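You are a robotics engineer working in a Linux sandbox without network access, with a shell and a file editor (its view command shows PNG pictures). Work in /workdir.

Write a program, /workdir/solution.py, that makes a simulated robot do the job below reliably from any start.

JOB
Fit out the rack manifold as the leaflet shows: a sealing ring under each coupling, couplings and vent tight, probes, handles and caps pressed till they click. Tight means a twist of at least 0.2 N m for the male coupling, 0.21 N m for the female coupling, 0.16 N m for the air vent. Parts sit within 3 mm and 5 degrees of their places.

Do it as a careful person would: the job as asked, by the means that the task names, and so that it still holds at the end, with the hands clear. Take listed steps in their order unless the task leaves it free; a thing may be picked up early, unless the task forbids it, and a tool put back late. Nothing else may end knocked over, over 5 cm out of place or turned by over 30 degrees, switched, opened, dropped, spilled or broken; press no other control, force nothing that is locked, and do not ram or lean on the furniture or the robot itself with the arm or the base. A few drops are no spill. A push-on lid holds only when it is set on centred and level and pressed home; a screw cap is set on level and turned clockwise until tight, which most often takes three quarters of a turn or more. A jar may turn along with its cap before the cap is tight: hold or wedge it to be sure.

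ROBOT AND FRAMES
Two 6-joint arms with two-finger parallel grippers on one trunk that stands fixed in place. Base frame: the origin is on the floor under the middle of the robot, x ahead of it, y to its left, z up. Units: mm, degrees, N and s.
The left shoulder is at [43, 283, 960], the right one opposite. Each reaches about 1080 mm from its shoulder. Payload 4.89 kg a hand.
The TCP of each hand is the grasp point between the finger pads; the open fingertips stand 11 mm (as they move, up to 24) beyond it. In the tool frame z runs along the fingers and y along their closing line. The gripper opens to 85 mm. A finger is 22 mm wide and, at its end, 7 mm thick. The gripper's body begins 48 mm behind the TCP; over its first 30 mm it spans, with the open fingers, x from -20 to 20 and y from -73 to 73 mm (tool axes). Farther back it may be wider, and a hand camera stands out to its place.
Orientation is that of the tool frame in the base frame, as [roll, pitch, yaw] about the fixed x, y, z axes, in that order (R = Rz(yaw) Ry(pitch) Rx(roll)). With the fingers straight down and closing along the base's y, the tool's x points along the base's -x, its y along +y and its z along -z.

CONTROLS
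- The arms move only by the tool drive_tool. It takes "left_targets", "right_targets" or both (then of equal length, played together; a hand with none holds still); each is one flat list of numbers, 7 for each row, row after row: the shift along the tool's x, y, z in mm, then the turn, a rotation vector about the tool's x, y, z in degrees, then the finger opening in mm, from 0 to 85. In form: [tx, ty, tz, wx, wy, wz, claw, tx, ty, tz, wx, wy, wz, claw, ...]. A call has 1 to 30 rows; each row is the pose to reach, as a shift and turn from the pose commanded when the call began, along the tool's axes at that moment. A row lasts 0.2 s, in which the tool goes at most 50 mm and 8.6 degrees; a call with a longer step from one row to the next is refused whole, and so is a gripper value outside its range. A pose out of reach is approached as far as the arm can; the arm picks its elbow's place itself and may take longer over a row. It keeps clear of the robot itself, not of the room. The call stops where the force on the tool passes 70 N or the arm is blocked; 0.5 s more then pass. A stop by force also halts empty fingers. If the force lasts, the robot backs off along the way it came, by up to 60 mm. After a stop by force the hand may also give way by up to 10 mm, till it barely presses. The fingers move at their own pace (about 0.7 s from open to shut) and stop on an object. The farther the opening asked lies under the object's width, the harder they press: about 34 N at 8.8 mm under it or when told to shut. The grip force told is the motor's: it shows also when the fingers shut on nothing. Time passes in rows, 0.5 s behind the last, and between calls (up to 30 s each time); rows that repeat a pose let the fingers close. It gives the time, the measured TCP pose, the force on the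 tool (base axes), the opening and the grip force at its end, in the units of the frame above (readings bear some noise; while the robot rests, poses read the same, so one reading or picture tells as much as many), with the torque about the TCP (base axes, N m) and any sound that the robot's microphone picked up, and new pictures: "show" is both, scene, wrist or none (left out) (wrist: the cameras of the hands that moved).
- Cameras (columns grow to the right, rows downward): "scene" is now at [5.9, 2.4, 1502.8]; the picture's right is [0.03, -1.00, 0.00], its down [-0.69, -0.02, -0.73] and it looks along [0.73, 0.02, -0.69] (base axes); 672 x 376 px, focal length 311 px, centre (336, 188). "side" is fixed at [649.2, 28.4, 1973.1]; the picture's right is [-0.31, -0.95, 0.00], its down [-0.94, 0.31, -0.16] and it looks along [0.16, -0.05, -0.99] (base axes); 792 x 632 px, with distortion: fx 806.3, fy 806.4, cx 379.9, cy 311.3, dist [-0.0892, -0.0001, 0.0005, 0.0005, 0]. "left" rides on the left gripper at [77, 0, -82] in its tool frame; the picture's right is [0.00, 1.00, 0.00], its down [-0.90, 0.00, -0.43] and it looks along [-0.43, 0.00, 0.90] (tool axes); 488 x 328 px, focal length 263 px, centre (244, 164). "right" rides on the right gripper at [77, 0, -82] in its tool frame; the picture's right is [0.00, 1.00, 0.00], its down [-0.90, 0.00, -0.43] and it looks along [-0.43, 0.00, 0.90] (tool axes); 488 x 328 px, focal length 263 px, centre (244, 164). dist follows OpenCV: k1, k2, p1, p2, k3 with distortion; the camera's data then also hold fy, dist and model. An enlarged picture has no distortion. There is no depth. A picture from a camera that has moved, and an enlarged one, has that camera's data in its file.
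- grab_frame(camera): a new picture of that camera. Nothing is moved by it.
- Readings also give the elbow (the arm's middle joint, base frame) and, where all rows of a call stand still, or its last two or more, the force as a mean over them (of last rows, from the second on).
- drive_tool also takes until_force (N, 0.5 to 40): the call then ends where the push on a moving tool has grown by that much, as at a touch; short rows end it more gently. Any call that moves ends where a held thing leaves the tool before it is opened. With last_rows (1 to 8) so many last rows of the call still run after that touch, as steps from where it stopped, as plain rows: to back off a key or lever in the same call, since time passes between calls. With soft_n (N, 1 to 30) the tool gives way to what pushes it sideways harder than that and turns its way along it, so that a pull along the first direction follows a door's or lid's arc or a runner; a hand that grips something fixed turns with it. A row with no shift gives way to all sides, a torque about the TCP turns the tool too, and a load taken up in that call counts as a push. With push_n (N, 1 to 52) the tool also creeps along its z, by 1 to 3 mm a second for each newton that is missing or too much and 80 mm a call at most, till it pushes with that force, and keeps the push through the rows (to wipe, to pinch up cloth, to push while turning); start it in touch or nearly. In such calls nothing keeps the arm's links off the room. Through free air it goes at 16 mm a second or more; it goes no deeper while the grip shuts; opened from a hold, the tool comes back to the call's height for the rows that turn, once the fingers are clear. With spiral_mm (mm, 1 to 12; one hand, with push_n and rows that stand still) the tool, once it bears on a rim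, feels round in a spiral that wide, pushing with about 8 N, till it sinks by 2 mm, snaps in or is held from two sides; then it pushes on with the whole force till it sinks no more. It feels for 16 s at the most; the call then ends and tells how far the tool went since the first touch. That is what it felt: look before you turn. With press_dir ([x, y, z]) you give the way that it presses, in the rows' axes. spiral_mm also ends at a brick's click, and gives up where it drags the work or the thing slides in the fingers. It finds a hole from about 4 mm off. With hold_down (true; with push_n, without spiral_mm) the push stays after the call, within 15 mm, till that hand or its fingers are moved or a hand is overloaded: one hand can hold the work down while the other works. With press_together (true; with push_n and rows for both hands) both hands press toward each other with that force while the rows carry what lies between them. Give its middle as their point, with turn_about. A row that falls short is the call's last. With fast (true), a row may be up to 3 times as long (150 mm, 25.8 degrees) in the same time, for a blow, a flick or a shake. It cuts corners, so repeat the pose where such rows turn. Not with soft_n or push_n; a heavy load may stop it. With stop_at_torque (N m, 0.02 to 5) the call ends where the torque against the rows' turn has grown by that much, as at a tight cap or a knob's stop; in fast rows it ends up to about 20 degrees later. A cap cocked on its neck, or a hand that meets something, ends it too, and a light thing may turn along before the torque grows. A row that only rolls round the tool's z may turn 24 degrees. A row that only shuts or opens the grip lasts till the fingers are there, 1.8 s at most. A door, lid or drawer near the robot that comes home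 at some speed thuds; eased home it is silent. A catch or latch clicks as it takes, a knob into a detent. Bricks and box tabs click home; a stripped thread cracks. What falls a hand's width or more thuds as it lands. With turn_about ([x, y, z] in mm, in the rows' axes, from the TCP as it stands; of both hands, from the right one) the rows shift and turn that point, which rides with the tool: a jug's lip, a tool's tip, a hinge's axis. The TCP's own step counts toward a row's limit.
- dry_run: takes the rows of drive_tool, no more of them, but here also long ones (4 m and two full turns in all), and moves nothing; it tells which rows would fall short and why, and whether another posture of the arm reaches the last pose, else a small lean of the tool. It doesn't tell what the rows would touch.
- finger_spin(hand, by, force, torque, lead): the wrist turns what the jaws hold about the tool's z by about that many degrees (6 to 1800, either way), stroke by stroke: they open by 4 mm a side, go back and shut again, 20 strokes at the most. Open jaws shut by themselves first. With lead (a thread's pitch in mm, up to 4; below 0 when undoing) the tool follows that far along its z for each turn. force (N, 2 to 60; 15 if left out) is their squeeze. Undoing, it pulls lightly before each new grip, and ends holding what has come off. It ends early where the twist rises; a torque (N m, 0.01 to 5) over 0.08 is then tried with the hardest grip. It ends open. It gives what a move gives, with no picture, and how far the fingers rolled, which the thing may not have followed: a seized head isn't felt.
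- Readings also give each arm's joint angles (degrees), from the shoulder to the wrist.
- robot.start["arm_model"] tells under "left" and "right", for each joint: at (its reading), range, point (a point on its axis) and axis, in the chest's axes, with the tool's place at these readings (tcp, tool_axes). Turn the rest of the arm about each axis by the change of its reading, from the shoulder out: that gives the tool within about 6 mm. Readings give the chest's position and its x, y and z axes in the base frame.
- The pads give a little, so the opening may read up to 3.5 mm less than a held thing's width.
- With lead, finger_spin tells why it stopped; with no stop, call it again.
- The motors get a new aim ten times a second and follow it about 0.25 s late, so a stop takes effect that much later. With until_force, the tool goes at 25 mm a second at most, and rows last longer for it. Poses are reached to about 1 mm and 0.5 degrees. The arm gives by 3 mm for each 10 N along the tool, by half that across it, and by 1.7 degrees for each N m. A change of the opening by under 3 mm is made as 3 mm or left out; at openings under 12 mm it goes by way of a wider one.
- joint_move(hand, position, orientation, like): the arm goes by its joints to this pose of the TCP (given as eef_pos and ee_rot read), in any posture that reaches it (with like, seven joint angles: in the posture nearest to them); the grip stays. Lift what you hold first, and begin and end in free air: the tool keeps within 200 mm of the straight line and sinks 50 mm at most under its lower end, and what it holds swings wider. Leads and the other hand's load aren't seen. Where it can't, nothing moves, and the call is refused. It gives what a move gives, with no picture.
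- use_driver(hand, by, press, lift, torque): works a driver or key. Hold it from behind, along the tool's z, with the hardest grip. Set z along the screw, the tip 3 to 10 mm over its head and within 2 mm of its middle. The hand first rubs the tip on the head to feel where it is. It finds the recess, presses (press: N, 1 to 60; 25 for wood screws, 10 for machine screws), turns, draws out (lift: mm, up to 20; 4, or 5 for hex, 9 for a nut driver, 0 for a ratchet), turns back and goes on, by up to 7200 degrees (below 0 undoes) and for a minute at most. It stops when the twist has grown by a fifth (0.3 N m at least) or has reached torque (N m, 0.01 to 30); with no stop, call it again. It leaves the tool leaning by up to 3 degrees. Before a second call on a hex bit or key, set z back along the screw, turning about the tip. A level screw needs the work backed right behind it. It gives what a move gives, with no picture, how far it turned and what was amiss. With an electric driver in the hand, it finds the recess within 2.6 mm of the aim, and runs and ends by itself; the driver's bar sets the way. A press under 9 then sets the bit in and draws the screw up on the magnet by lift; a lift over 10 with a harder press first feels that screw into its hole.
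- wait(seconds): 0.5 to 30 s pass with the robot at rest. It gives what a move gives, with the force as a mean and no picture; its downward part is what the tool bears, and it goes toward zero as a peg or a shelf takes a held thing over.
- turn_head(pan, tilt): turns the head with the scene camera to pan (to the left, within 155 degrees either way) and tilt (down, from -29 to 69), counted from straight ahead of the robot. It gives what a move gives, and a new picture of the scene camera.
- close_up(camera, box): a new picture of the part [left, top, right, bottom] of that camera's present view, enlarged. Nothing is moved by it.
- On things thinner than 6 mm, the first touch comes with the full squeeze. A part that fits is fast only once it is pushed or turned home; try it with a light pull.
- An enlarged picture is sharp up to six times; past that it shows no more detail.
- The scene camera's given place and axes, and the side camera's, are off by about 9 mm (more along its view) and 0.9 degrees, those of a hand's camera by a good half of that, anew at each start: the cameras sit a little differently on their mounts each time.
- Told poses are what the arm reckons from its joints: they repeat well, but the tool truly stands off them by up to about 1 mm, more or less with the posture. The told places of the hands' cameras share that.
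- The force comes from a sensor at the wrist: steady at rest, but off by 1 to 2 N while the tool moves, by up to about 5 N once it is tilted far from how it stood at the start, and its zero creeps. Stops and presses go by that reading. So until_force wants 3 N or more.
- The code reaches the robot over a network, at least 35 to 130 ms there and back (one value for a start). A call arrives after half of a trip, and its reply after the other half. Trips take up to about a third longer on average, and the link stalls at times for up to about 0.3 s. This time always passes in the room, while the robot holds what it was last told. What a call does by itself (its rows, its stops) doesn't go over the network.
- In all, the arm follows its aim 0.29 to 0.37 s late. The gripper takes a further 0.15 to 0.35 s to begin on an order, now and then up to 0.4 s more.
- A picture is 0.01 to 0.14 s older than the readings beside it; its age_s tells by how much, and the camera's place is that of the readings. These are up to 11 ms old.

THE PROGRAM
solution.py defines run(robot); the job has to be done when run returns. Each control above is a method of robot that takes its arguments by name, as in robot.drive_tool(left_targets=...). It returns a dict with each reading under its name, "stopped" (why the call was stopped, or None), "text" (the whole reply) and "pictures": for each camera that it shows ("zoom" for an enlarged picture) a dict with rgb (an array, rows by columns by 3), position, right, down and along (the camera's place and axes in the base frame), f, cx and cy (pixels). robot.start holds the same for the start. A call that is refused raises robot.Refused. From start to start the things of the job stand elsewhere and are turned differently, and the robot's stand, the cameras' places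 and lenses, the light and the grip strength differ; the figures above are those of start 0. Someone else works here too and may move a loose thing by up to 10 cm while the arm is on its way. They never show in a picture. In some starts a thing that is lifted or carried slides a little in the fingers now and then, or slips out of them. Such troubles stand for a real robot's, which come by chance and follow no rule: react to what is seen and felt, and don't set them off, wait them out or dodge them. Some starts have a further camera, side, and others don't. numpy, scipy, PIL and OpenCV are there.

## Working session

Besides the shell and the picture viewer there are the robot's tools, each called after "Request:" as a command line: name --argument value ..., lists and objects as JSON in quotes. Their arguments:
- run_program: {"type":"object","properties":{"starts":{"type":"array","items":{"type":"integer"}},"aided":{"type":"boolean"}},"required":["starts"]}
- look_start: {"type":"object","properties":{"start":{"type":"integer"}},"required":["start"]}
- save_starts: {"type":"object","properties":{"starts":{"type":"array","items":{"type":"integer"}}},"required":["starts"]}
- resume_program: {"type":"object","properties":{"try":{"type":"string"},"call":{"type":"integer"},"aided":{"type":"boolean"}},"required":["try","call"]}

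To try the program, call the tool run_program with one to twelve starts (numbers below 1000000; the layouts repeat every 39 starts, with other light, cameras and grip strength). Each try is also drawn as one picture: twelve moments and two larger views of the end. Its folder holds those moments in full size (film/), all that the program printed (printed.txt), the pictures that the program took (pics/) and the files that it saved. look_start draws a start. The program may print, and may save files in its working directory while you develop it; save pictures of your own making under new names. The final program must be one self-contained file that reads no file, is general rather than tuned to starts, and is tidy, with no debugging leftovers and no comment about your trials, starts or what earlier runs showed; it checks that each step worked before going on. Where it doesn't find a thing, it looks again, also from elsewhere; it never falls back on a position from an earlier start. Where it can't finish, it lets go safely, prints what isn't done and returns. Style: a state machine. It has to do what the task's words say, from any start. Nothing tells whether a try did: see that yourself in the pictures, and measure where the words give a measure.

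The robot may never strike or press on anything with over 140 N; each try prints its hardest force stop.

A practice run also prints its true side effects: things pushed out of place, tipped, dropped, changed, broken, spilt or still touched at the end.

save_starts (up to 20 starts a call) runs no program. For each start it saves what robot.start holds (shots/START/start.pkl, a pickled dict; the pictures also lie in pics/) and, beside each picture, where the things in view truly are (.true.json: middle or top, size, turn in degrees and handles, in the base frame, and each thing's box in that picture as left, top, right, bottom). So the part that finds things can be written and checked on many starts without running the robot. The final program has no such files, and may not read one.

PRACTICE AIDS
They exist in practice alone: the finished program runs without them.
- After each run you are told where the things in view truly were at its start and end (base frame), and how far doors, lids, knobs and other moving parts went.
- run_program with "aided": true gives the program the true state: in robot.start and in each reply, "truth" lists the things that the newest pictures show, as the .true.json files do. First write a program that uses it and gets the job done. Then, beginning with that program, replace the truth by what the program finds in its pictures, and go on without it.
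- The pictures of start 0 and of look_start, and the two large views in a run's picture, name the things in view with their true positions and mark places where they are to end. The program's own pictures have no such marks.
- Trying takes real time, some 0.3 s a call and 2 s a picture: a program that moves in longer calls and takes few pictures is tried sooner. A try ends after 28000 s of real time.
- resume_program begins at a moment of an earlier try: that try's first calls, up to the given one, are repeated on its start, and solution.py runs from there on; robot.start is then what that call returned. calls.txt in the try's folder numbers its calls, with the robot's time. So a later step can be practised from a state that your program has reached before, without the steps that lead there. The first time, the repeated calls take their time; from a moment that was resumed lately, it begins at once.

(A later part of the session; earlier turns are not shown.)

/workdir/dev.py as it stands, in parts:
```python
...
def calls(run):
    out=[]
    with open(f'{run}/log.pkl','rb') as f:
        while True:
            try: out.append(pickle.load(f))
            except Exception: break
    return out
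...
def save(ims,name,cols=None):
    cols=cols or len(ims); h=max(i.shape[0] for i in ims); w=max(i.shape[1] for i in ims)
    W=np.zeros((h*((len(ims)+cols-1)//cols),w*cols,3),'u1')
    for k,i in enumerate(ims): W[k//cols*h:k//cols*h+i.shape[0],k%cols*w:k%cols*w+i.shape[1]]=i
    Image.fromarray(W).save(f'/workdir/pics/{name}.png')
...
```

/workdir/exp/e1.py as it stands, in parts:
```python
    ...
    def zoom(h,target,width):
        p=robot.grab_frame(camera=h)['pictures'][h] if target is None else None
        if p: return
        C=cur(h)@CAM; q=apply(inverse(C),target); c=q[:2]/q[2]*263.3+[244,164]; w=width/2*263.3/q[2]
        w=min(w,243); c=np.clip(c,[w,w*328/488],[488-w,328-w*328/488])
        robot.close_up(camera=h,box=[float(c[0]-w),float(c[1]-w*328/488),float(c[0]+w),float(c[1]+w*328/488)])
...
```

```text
Fitted: the blue female coupling on the supply bar.
Fitted: the brass air vent on the return bar.
Fitted: the white probe on the return bar.
Fitted: the white probe on the supply bar.
Fitted: the red handle on the return bar.
Setback: the blue handle is not where it was.
Fitted: the blue handle on the supply bar.
Fitted: the red small cap on the return bar.
Fitted: the blue small cap on the supply bar.
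Fitted: the red large cap on the return bar.
Fitted: the blue large cap on the supply bar.
The manifold is fitted out.

start 209: the program ran to its end; ended at 2770 s after 1453 calls; force stops 0; side effects: none; picture: runs/051_start209/film.png
truly, at the start (base frame, mm): rack manifold middle [791.0, 123.0, 777.0], turned 1.0 degrees; small sealing ring middle [708.0, 290.0, 761.0], turned -82.0 degrees; large sealing ring middle [701.0, 345.0, 761.0], turned -82.0 degrees; small sealing ring middle [769.0, 298.0, 761.0], turned -82.0 degrees; large sealing ring middle [762.0, 353.0, 761.0], turned -82.0 degrees; male coupling middle [710.0, -14.0, 752.0], turned 130.0 degrees; small dust cap middle [812.0, -120.0, 750.0], turned -141.0 degrees; female coupling middle [692.0, -174.0, 754.0], turned 32.0 degrees; large dust cap middle [788.0, -229.0, 757.0], turned 44.0 degrees; temperature probe middle [812.0, 258.0, 749.0], turned 102.0 degrees; valve handle middle [970.0, 352.0, 747.0], turned -80.0 degrees; male coupling middle [908.0, -90.0, 752.0], turned -20.0 degrees; small dust cap middle [1027.0, -17.0, 750.0], turned 65.0 degrees; female coupling middle [1018.0, -223.0, 754.0], turned -7.0 degrees; large dust cap middle [634.0, -301.0, 747.0], turned -11.0 degrees; temperature probe middle [643.0, 445.0, 749.0], turned -98.0 degrees
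truly, at the end (base frame, mm): rack manifold middle [771.0, 128.0, 777.0], turned 1.0 degrees; small sealing ring middle [742.0, 170.0, 806.0], turned -98.0 degrees; large sealing ring middle [807.0, 172.0, 806.0], turned -67.0 degrees; small sealing ring middle [744.0, 86.0, 806.0], turned -132.0 degrees; large sealing ring middle [809.0, 87.0, 806.0], turned -87.0 degrees; male coupling middle [744.0, 86.0, 825.0], turned 6.0 degrees; small dust cap middle [744.0, 86.0, 848.0], turned -154.0 degrees; female coupling middle [809.0, 87.0, 827.0], turned 19.0 degrees; large dust cap middle [809.0, 87.0, 855.0], turned 29.0 degrees; temperature probe middle [859.0, 88.0, 822.0], turned -85.0 degrees; valve handle middle [667.0, 84.0, 812.0], turned -1.0 degrees; male coupling middle [742.0, 170.0, 825.0], turned -107.0 degrees; small dust cap middle [742.0, 170.0, 848.0], turned -25.0 degrees; female coupling middle [807.0, 171.0, 827.0], turned -144.0 degrees; large dust cap middle [807.0, 171.0, 855.0], turned 76.0 degrees; temperature probe middle [857.0, 172.0, 822.0], turned 89.0 degrees
Fitted: the green small ring on the return bar.
Fitted: the green small ring on the supply bar.
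Setback: the left arm was stopped: stopped in row 6 (left hand): the held thing left the tool; the commanded pose is now the measured one.
Fitted: the orange large ring on the return bar.
Fitted: the orange large ring on the supply bar.
Fitted: the red male coupling on the return bar.
Fitted: the blue male coupling on the supply bar.
Fitted: the red female coupling on the return bar.
Fitted: the blue female coupling on the supply bar.
Fitted: the brass air vent on the return bar.
Fitted: the white probe on the return bar.
Fitted: the white probe on the supply bar.
Fitted: the red handle on the return bar.
Fitted: the blue handle on the supply bar.
Fitted: the red small cap on the return bar.
Fitted: the blue small cap on the supply bar.
Fitted: the red large cap on the return bar.
Fitted: the blue large cap on the supply bar.
The manifold is fitted out.

start 210: the program ran to its end; ended at 2361 s after 1317 calls; force stops 0; side effects: none; picture: runs/051_start210/film.png
truly, at the start (base frame, mm): rack manifold middle [790.0, 67.0, 777.0], turned -90.0 degrees; small sealing ring middle [689.0, 309.0, 761.0], turned -98.0 degrees; large sealing ring middle [696.0, 364.0, 761.0], turned -98.0 degrees; small sealing ring middle [750.0, 301.0, 761.0], turned -98.0 degrees; large sealing ring middle [758.0, 355.0, 761.0], turned -98.0 degrees; male coupling middle [925.0, -187.0, 752.0], turned -102.0 degrees; small dust cap middle [946.0, 19.0, 750.0], turned 97.0 degrees; female coupling middle [765.0, -243.0, 764.0], turned 150.0 degrees; large dust cap middle [779.0, -329.0, 754.0], turned 71.0 degrees; temperature probe middle [664.0, 106.0, 749.0], turned 1.0 degrees; valve handle middle [948.0, 343.0, 747.0], turned -51.0 degrees; male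 coupling middle [855.0, -171.0, 762.0], turned -50.0 degrees; small dust cap middle [776.0, -279.0, 760.0], turned 165.0 degrees; female coupling middle [682.0, -320.0, 756.0], turned 124.0 degrees; large dust cap middle [623.0, -138.0, 747.0], turned -116.0 degrees; temperature probe middle [900.0, 238.0, 749.0], turned 131.0 degrees
truly, at the end (base frame, mm): rack manifold middle [790.0, 66.0, 777.0], turned -90.0 degrees; small sealing ring middle [748.0, 95.0, 806.0], turned -86.0 degrees; large sealing ring middle [748.0, 30.0, 806.0], turned -60.0 degrees; small sealing ring middle [832.0, 94.0, 806.0], turned -143.0 degrees; large sealing ring middle [832.0, 29.0, 806.0], turned -67.0 degrees; male coupling middle [748.0, 95.0, 825.0], turned -59.0 degrees; small dust cap middle [748.0, 95.0, 848.0], turned 139.0 degrees; female coupling middle [748.0, 30.0, 827.0], turned 108.0 degrees; large dust cap middle [748.0, 30.0, 855.0], turned 4.0 degrees; temperature probe middle [831.0, -21.0, 822.0], turned 174.0 degrees; valve handle middle [749.0, 172.0, 812.0], turned -90.0 degrees; male coupling middle [832.0, 94.0, 825.0], turned 148.0 degrees; small dust cap middle [832.0, 94.0, 848.0], turned 131.0 degrees; female coupling middle [832.0, 29.0, 827.0], turned -7.0 degrees; large dust cap middle [832.0, 29.0, 855.0], turned -68.0 degrees; temperature probe middle [747.0, -20.0, 822.0], turned -123.0 degrees
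Fitted: the green small ring on the return bar.
Fitted: the green small ring on the supply bar.
Fitted: the orange large ring on the return bar.
Fitted: the orange large ring on the supply bar.
Fitted: the red male coupling on the return bar.
Fitted: the blue male coupling on the supply bar.
Fitted: the red female coupling on the return bar.
Fitted: the blue female coupling on the supply bar.
Fitted: the brass air vent on the return bar.
Fitted: the white probe on the return bar.
Fitted: the white probe on the supply bar.
Fitted: the red handle on the return bar.
Fitted: the blue handle on the supply bar.
Setback: the right arm was stopped: stopped in row 7 (right hand): the held thing left the tool; the commanded pose is now the measured one.
Fitted: the red small cap on the return bar.
Fitted: the blue small cap on the supply bar.
Fitted: the red large cap on the return bar.
Setback: the fingers did not close on the blue large cap.
Fitted: the blue large cap on the supply bar.
The manifold is fitted out.

start 211: the program ran to its end; ended at 2465 s after 1384 calls; force stops 0; side effects: none; picture: runs/051_start211/film.png
truly, at the start (base frame, mm): rack manifold middle [805.0, -18.0, 777.0], turned -90.0 degrees; small sealing ring middle [707.0, 233.0, 761.0], turned -87.0 degrees; large sealing ring middle [704.0, 288.0, 761.0], turned -87.0 degrees; small sealing ring middle [769.0, 236.0, 761.0], turned -87.0 degrees; large sealing ring middle [766.0, 291.0, 761.0], turned -87.0 degrees; male coupling middle [672.0, -76.0, 752.0], turned -17.0 degrees; small dust cap middle [986.0, -403.0, 750.0], turned -136.0 degrees; female coupling middle [663.0, -131.0, 754.0], turned -41.0 degrees; large dust cap middle [799.0, -460.0, 747.0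], turned 121.0 degrees; temperature probe middle [652.0, 264.0, 750.0], turned -175.0 degrees; valve handle middle [919.0, 172.0, 747.0], turned 95.0 degrees; male coupling middle [946.0, -6.0, 752.0], turned -23.0 degrees; small dust cap middle [872.0, -223.0, 751.0], turned -3.0 degrees; female coupling middle [667.0, -288.0, 754.0], turned 169.0 degrees; large dust cap middle [927.0, -181.0, 747.0], turned -35.0 degrees; temperature probe middle [603.0, 231.0, 749.0], turned 46.0 degrees
truly, at the end (base frame, mm): rack manifold middle [806.0, -17.0, 777.0], turned -90.0 degrees; small sealing ring middle [764.0, 11.0, 806.0], turned -90.0 degrees; large sealing ring middle [763.0, -54.0, 806.0], turned -58.0 degrees; small sealing ring middle [848.0, 11.0, 806.0], turned -58.0 degrees; large sealing ring middle [848.0, -55.0, 806.0], turned 177.0 degrees; male coupling middle [764.0, 11.0, 825.0], turned 46.0 degrees; small dust cap middle [764.0, 11.0, 848.0], turned 156.0 degrees; female coupling middle [763.0, -54.0, 827.0], turned -74.0 degrees; large dust cap middle [763.0, -54.0, 855.0], turned -143.0 degrees; temperature probe middle [763.0, -104.0, 822.0], turned 162.0 degrees; valve handle middle [764.0, 88.0, 812.0], turned 88.0 degrees; male coupling middle [848.0, 11.0, 825.0], turned -70.0 degrees; small dust cap middle [848.0, 11.0, 848.0], turned 70.0 degrees; female coupling middle [847.0, -54.0, 827.0], turned 145.0 degrees; large dust cap middle [847.0, -54.0, 855.0], turned -20.0 degrees; temperature probe middle [847.0, -104.0, 822.0], turned -172.0 degrees
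Fitted: the green small ring on the return bar.
Fitted: the green small ring on the supply bar.
Fitted: the orange large ring on the return bar.
Fitted: the orange large ring on the supply bar.
Fitted: the red male coupling on the return bar.
Fitted: the blue male coupling on the supply bar.
Fitted: the red female coupling on the return bar.
Fitted: the blue female coupling on the supply bar.
Fitted: the brass air vent on the return bar.
Fitted: the white probe on the return bar.
Fitted: the white probe on the supply bar.
Setback: the left arm was stopped: stopped in row 3 (left hand): the held thing left the tool; the commanded pose is now the measured one.
Fitted: the red handle on the return bar.
Fitted: the blue handle on the supply bar.
Fitted: the red small cap on the return bar.
Fitted: the blue small cap on the supply bar.
Fitted: the red large cap on the return bar.
Fitted: the blue large cap on the supply bar.
The manifold is fitted out.

start 212: the program ran to its end; ended at 2157 s after 1242 calls; force stops 0; side effects: none; picture: runs/051_start212/film.png
truly, at the start (base frame, mm): rack manifold middle [710.0, 43.0, 777.0], turned 1.0 degrees; small sealing ring middle [737.0, 286.0, 761.0], turned -92.0 degrees; large sealing ring middle [739.0, 341.0, 761.0], turned -92.0 degrees; small sealing ring middle [799.0, 284.0, 761.0], turned -92.0 degrees; large sealing ring middle [801.0, 339.0, 761.0], turned -92.0 degrees; male coupling middle [905.0, -351.0, 752.0], turned -22.0 degrees; small dust cap middle [801.0, -362.0, 750.0], turned -109.0 degrees; female coupling middle [668.0, -98.0, 754.0], turned -118.0 degrees; large dust cap middle [708.0, -243.0, 757.0], turned -114.0 degrees; temperature probe middle [660.0, 293.0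, 749.0], turned 134.0 degrees; valve handle middle [921.0, 292.0, 747.0], turned -77.0 degrees; male coupling middle [932.0, -167.0, 752.0], turned -166.0 degrees; small dust cap middle [649.0, -296.0, 750.0], turned -20.0 degrees; female coupling middle [913.0, -240.0, 759.0], turned 18.0 degrees; large dust cap middle [723.0, -328.0, 754.0], turned 18.0 degrees; temperature probe middle [955.0, 78.0, 749.0], turned -65.0 degrees
truly, at the end (base frame, mm): rack manifold middle [710.0, 43.0, 777.0], turned 1.0 degrees; small sealing ring middle [681.0, 84.0, 806.0], turned -126.0 degrees; large sealing ring middle [746.0, 86.0, 806.0], turned -89.0 degrees; small sealing ring middle [683.0, 0.0, 806.0], turned -134.0 degrees; large sealing ring middle [748.0, 2.0, 806.0], turned -166.0 degrees; male coupling middle [682.0, 1.0, 825.0], turned -8.0 degrees; small dust cap middle [682.0, 1.0, 848.0], turned -11.0 degrees; female coupling middle [747.0, 2.0, 827.0], turned -80.0 degrees; large dust cap middle [747.0, 2.0, 855.0], turned -136.0 degrees; temperature probe middle [796.0, 87.0, 822.0], turned -83.0 degrees; valve handle middle [605.0, -1.0, 812.0], turned 1.0 degrees; male coupling middle [681.0, 85.0, 825.0], turned 23.0 degrees; small dust cap middle [681.0, 85.0, 848.0], turned 38.0 degrees; female coupling middle [746.0, 86.0, 827.0], turned 10.0 degrees; large dust cap middle [746.0, 86.0, 855.0], turned 89.0 degrees; temperature probe middle [797.0, 3.0, 821.0], turned -58.0 degrees
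Fitted: the green small ring on the return bar.
Fitted: the green small ring on the supply bar.
Fitted: the orange large ring on the return bar.
Fitted: the orange large ring on the supply bar.
Setback: the red male coupling is not where it was.
Fitted: the red male coupling on the return bar.
Fitted: the blue male coupling on the supply bar.
Fitted: the red female coupling on the return bar.
Fitted: the blue female coupling on the supply bar.
Fitted: the brass air vent on the return bar.
Fitted: the white probe on the return bar.
Fitted: the white probe on the supply bar.
Fitted: the red handle on the return bar.
Fitted: the blue handle on the supply bar.
Fitted: the red small cap on the return bar.
Fitted: the blue small cap on the supply bar.
Fitted: the red large cap on the return bar.
Fitted: the blue large cap on the supply bar.
The manifold is fitted out.

start 213: the program ran to its end; ended at 2238 s after 1200 calls; force stops 0; side effects: none; picture: runs/051_start213/film.png
truly, at the start (base frame, mm): rack manifold middle [706.0, 76.0, 777.0], turned -153.0 degrees; small sealing ring middle [737.0, 373.0, 761.0], turned -99.0 degrees; large sealing ring middle [746.0, 427.0, 761.0], turned -99.0 degrees; small sealing ring middle [799.0, 363.0, 761.0], turned -99.0 degrees; large sealing ring middle [807.0, 417.0, 761.0], turned -99.0 degrees; male coupling middle [873.0, -119.0, 762.0], turned 103.0 degrees; small dust cap middle [944.0, -72.0, 750.0], turned 86.0 degrees; female coupling middle [933.0, 80.0, 754.0], turned -95.0 degrees; large dust cap middle [756.0, -300.0, 747.0], turned -1.0 degrees; temperature probe middle [634.0, 344.0, 749.0], turned 39.0 degrees; valve handle middle [648.0, 271.0, 747.0], turned -40.0 degrees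; male coupling middle [925.0, 27.0, 752.0], turned -147.0 degrees; small dust cap middle [929.0, -170.0, 750.0], turned 30.0 degrees; female coupling middle [936.0, -296.0, 754.0], turned 139.0 degrees; large dust cap middle [864.0, -269.0, 757.0], turned 17.0 degrees; temperature probe middle [845.0, 343.0, 759.0], turned 128.0 degrees
truly, at the end (base frame, mm): rack manifold middle [706.0, 75.0, 777.0], turned -153.0 degrees; small sealing ring middle [712.0, 125.0, 806.0], turned -86.0 degrees; large sealing ring middle [692.0, 22.0, 806.0], turned -172.0 degrees; small sealing ring middle [750.0, 51.0, 806.0], turned -111.0 degrees; large sealing ring middle [654.0, 96.0, 806.0], turned -132.0 degrees; male coupling middle [712.0, 125.0, 825.0], turned -20.0 degrees; small dust cap middle [712.0, 125.0, 848.0], turned 87.0 degrees; female coupling middle [654.0, 96.0, 827.0], turned -16.0 degrees; large dust cap middle [654.0, 96.0, 855.0], turned 88.0 degrees; temperature probe middle [648.0, -2.0, 822.0], turned 63.0 degrees; valve handle middle [780.0, 160.0, 812.0], turned 27.0 degrees; male coupling middle [750.0, 51.0, 825.0], turned -43.0 degrees; small dust cap middle [750.0, 51.0, 848.0], turned 81.0 degrees; female coupling middle [692.0, 21.0, 827.0], turned -64.0 degrees; large dust cap middle [692.0, 21.0, 855.0], turned 97.0 degrees; temperature probe middle [609.0, 73.0, 822.0], turned -172.0 degrees
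Fitted: the green small ring on the return bar.
Fitted: the green small ring on the supply bar.
Fitted: the orange large ring on the return bar.
Fitted: the orange large ring on the supply bar.
Fitted: the red male coupling on the return bar.
Setback: the fingers did not close on the blue male coupling.
Fitted: the blue male coupling on the supply bar.
Fitted: the red female coupling on the return bar.
Fitted: the blue female coupling on the supply bar.
Fitted: the brass air vent on the return bar.
Fitted: the white probe on the return bar.
Fitted: the white probe on the supply bar.
Fitted: the red handle on the return bar.
Fitted: the blue handle on the supply bar.
Fitted: the red small cap on the return bar.
Fitted: the blue small cap on the supply bar.
Fitted: the red large cap on the return bar.
Fitted: the blue large cap on the supply bar.
The manifold is fitted out.
```

```bash
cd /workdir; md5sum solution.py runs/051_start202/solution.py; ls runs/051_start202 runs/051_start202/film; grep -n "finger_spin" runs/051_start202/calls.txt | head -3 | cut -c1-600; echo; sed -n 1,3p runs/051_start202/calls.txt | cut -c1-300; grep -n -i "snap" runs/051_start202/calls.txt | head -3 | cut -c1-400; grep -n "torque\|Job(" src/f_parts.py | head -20
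```

```text
e434875ab403388d65e4d4a9730a70ad  solution.py
e434875ab403388d65e4d4a9730a70ad  runs/051_start202/solution.py
runs/051_start202:
calls.txt
film
film.png
pics
printed.txt
solution.py

runs/051_start202/film:
00_0s.png
01_45s.png
02_127s.png
03_209s.png
04_411s.png
05_631s.png
06_979s.png
07_1451s.png
08_1990s.png
09_2330s.png
10_2725s.png
11_3067s.png
472:472 716.5 s finger_spin
473:473 741.8 s finger_spin
525:525 882.5 s finger_spin

1 3.0 s drive_tool
2 7.1 s drive_tool
3 7.3 s close_up
125:    torque: float = 0.0
149:    small = {c: Job(SMALL_RING, "green", MALE_PORTS[c], 65.0, 66.4) for c in BAR_Y}
150:    large = {c: Job(LARGE_RING, "orange", FEMALE_PORTS[c], 65.0, 66.4) for c in BAR_Y}
151:    male = {c: Job(MALE, c, MALE_PORTS[c], 56.5, 67.0, small[c], 1.5 * 0.2, 1.4) for c in BAR_Y}
152:    female = {c: Job(FEMALE, c, FEMALE_PORTS[c], 56.5, 67.0, large[c], 1.5 * 0.21, 1.8) for c in BAR_Y}
154:            Job(VENT, "brass", VENT_PORT, 54.0, 64.0, None, 1.5 * 0.16, 1.4),
155:            *(Job(PROBE, "white", WELLS[c], 54.2, 74.0) for c in BAR_Y),
156:            *(Job(HANDLE, c, VALVES[c], 59.2, 71.0) for c in BAR_Y),
157:            *(Job(SMALL_CAP, c, MALE_PORTS[c], 98.1, 113.5, male[c]) for c in BAR_Y),
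158:            *(Job(LARGE_CAP, c, FEMALE_PORTS[c], 107.0, 117.5, female[c]) for c in BAR_Y)]
```

```bash
cd /workdir && python3 - <<'EOF'
from PIL import Image, ImageDraw
import glob,os
for s in (202,205):
    f=sorted(glob.glob(f'runs/051_start{s}/film/*.png'))[-1]; print(f,Image.open(f).size)
    fs=sorted(glob.glob(f'runs/051_start{s}/pics/*.png'),key=lambda f:int(os.path.basename(f).split('_')[0])); print(len(fs),[os.path.basename(f) for f in fs[-12:]])
EOF
```

```text
runs/051_start202/film/11_3067s.png (640, 400)
461 ['1726_zoom.png', '1728_zoom.png', '1734_zoom.png', '1738_zoom.png', '1768_right.png', '1769_zoom.png', '1771_right.png', '1772_zoom.png', '1774_zoom.png', '1778_zoom.png', '1784_zoom.png', '1789_zoom.png']
runs/051_start205/film/11_2409s.png (640, 400)
462 ['1365_zoom.png', '1367_zoom.png', '1376_zoom.png', '1378_zoom.png', '1412_right.png', '1413_zoom.png', '1415_right.png', '1416_zoom.png', '1418_zoom.png', '1420_zoom.png', '1429_zoom.png', '1431_zoom.png']
```

```bash
cd /workdir && python3 - <<'EOF'
from PIL import Image, ImageDraw
import glob,os,numpy as np
W=Image.new('RGB',(400*4,300*3))
for i,s in enumerate(range(202,214)):
    im=Image.open(sorted(glob.glob(f'runs/051_start{s}/film/*.png'))[-1]).convert('RGB')
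    t=im.crop((250,120,390,225)).resize((400,300),Image.LANCZOS); ImageDraw.Draw(t).text((4,4),str(s),fill=(255,255,0))
    W.paste(t,(400*(i%4),300*(i//4)))
os.makedirs('pics',exist_ok=True); W.save('pics/ends_051.png')
W=Image.new('RGB',(488*4,328*3))
for i,s in enumerate(range(202,214)):
    fs=sorted([f for f in glob.glob(f'runs/051_start{s}/pics/*.png') if f.endswith(('right.png','left.png'))],key=lambda f:int(os.path.basename(f).split('_')[0]))
    t=Image.open(fs[-1]).convert('RGB'); ImageDraw.Draw(t).text((4,4),str(s),fill=(255,255,0)); W.paste(t,(488*(i%4),328*(i//4)))
W.save('pics/hands_051.png')
EOF
```

```text
(no output)
```

View /workdir/pics/ends_051.png

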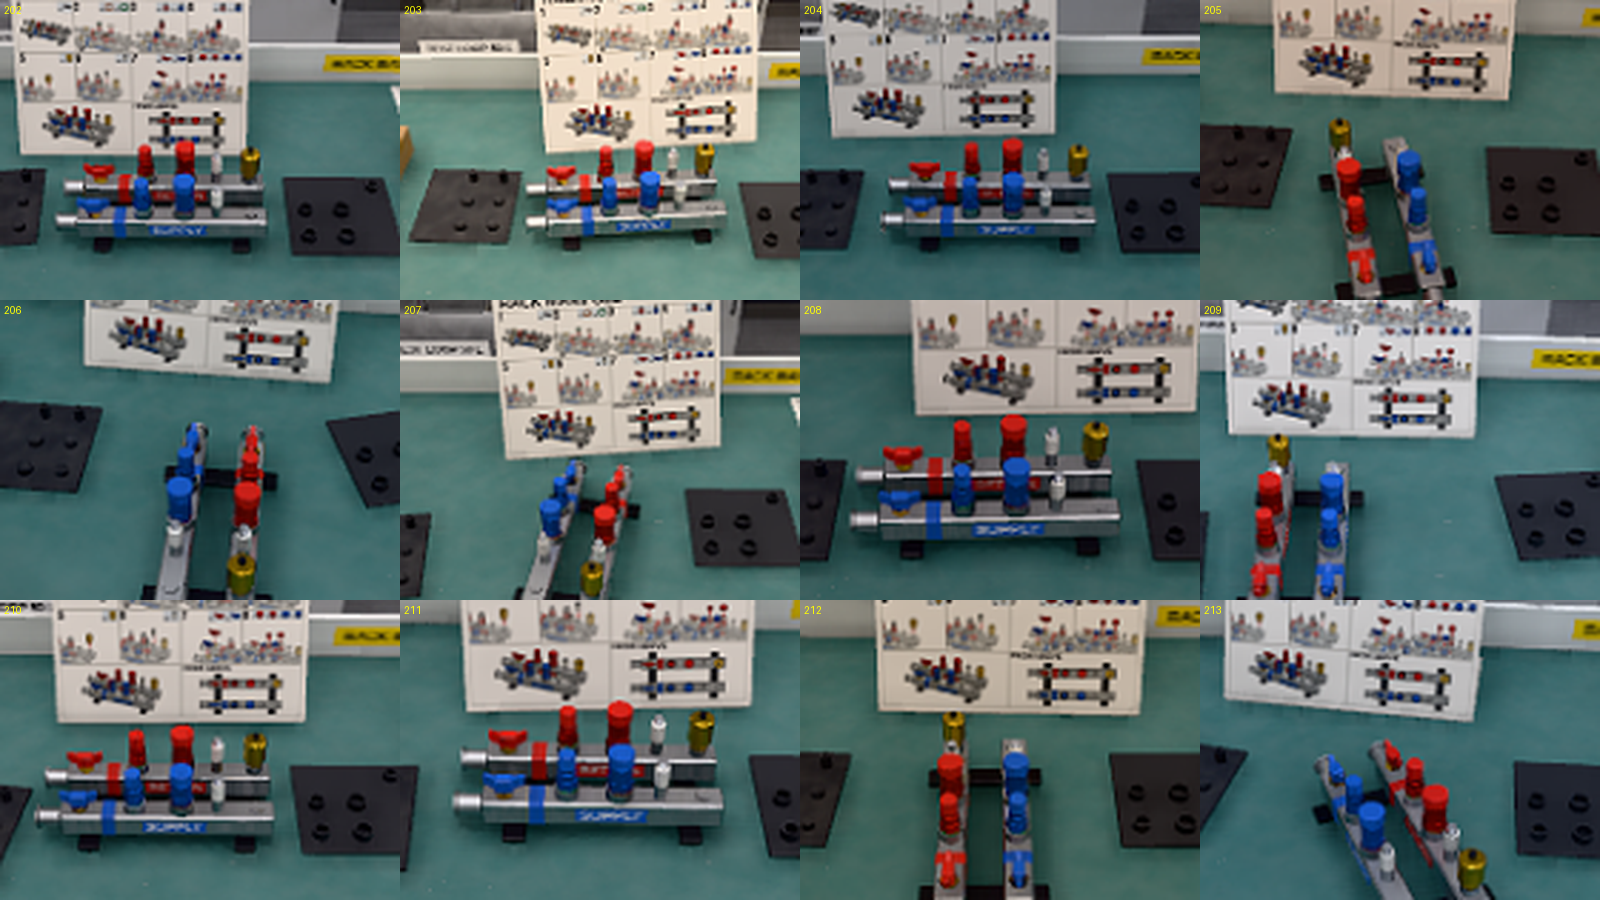

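```bash
cd /workdir && grep -n finger_spin runs/051_start202/calls.txt | tail -1; python3 - <<'EOF'
from PIL import Image, ImageDraw
import glob,os
n=lambda f:int(os.path.basename(f).split('_')[0])
fs=sorted(glob.glob('runs/051_start202/pics/*zoom.png'),key=n)
last=int([l for l in open('runs/051_start202/calls.txt') if 'finger_spin' in l][-1].split()[0])
fs=[f for f in fs if n(f)>last+10][:48]
print([n(f) for f in fs])
W=Image.new('RGB',(244*8,164*6))
for i,f in enumerate(fs):
    t=Image.open(f).convert('RGB').resize((244,164)); ImageDraw.Draw(t).text((3,3),str(n(f)),fill=(255,255,0)); W.paste(t,(244*(i%8),164*(i//8)))
W.save('pics/probe_202.png')
EOF
```

```text
734:734 1478.4 s finger_spin
[747, 750, 752, 761, 763, 772, 775, 777, 779, 785, 787, 803, 804, 807, 808, 812, 818, 820, 829, 832, 834, 836, 845, 847, 849, 986, 990, 992, 994, 996, 998, 1000, 1002, 1004, 1006, 1008, 1014, 1016, 1020, 1022, 1024, 1026, 1028, 1030, 1032, 1038, 1041, 1044]
```

View /workdir/pics/probe_202.png

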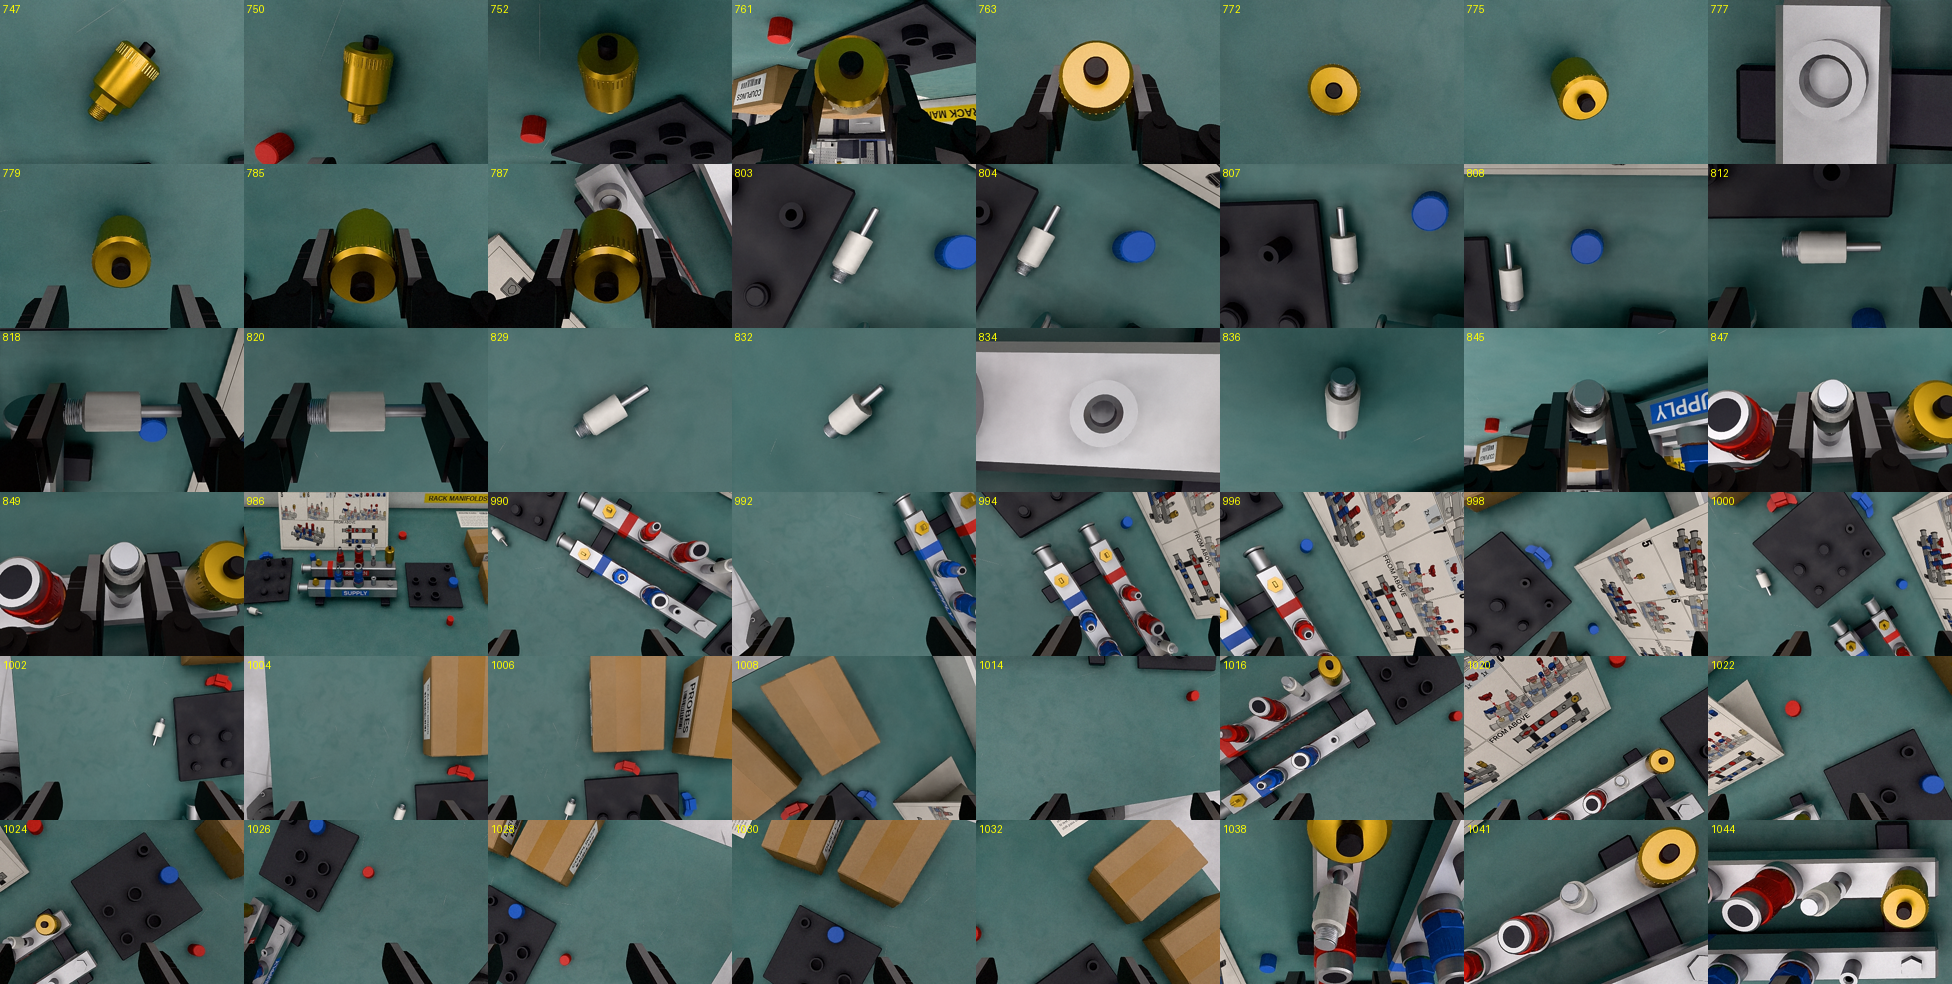

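View /workdir/runs/050_start200/film.png

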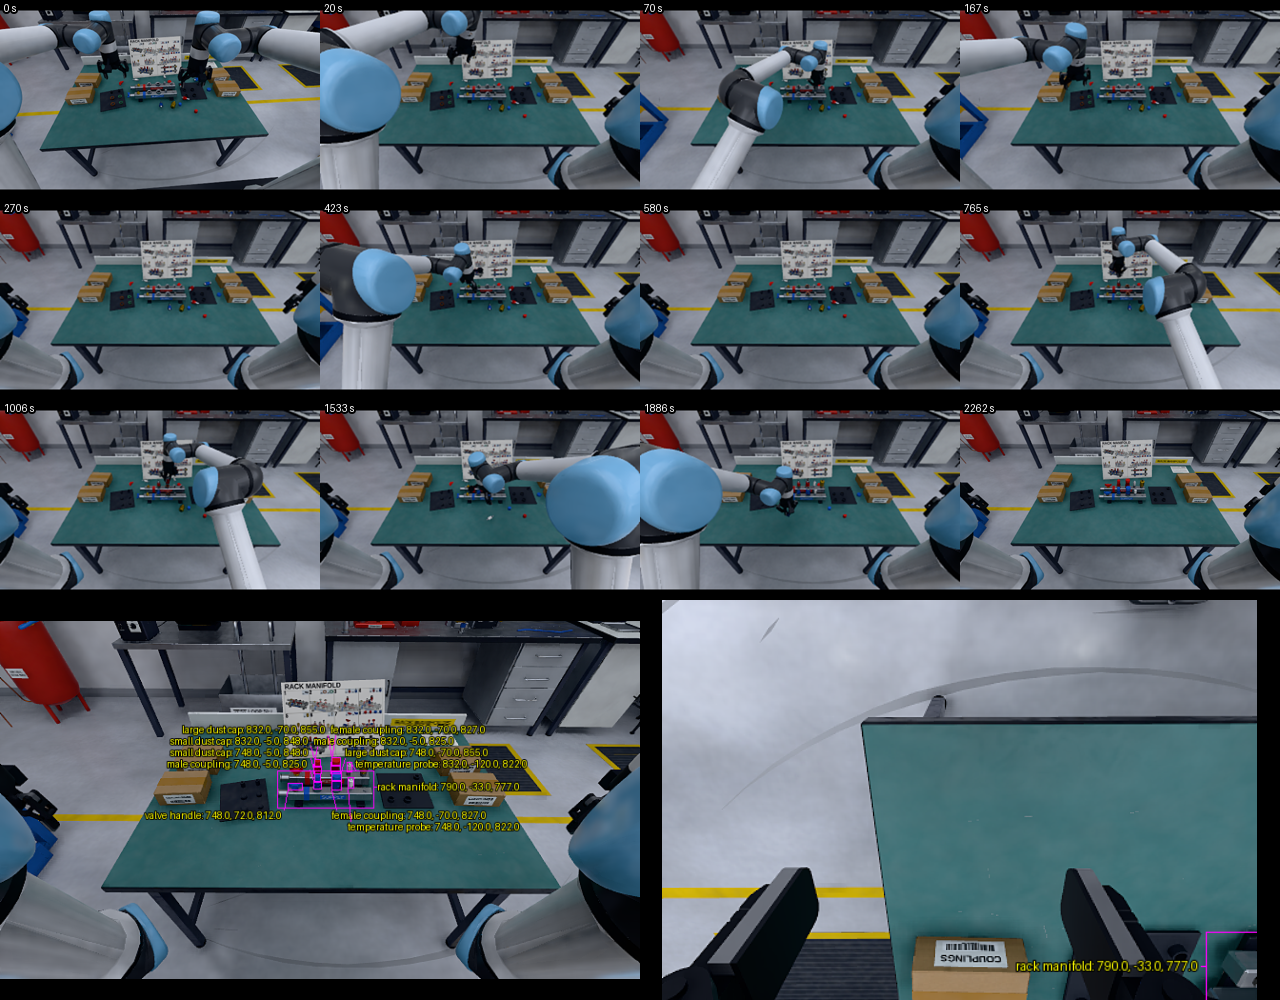

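```bash
cd /workdir && P="runs/050_start20[01]/printed.txt runs/051_start*/printed.txt"; echo "finished: $(grep -l 'The manifold is fitted out' $P | wc -l)"; echo "slips: $(cat $P | grep -c 'left the tool') in $(grep -l 'left the tool' $P | wc -l) tries"; cat $P | grep Setback | grep -v "left the tool" | sort | uniq -c; for d in runs/050_start20[01] runs/051_start*; do cmp -s solution.py $d/solution.py || echo "differs $d"; done; md5sum solution.py
```

```text
finished: 14
slips: 10 in 7 tries
      1 Setback: the blue female coupling on the supply bar does not go in.
      1 Setback: the blue handle is not where it was.
      1 Setback: the fingers did not close on the blue large cap.
      1 Setback: the fingers did not close on the blue male coupling.
      1 Setback: the place for the brass air vent on the return bar is not where it was.
      2 Setback: the red male coupling is not where it was.
      2 Setback: the white probe is not where it was.
      8 Setback: the white probe on the return bar has not clicked.
e434875ab403388d65e4d4a9730a70ad  solution.py
```

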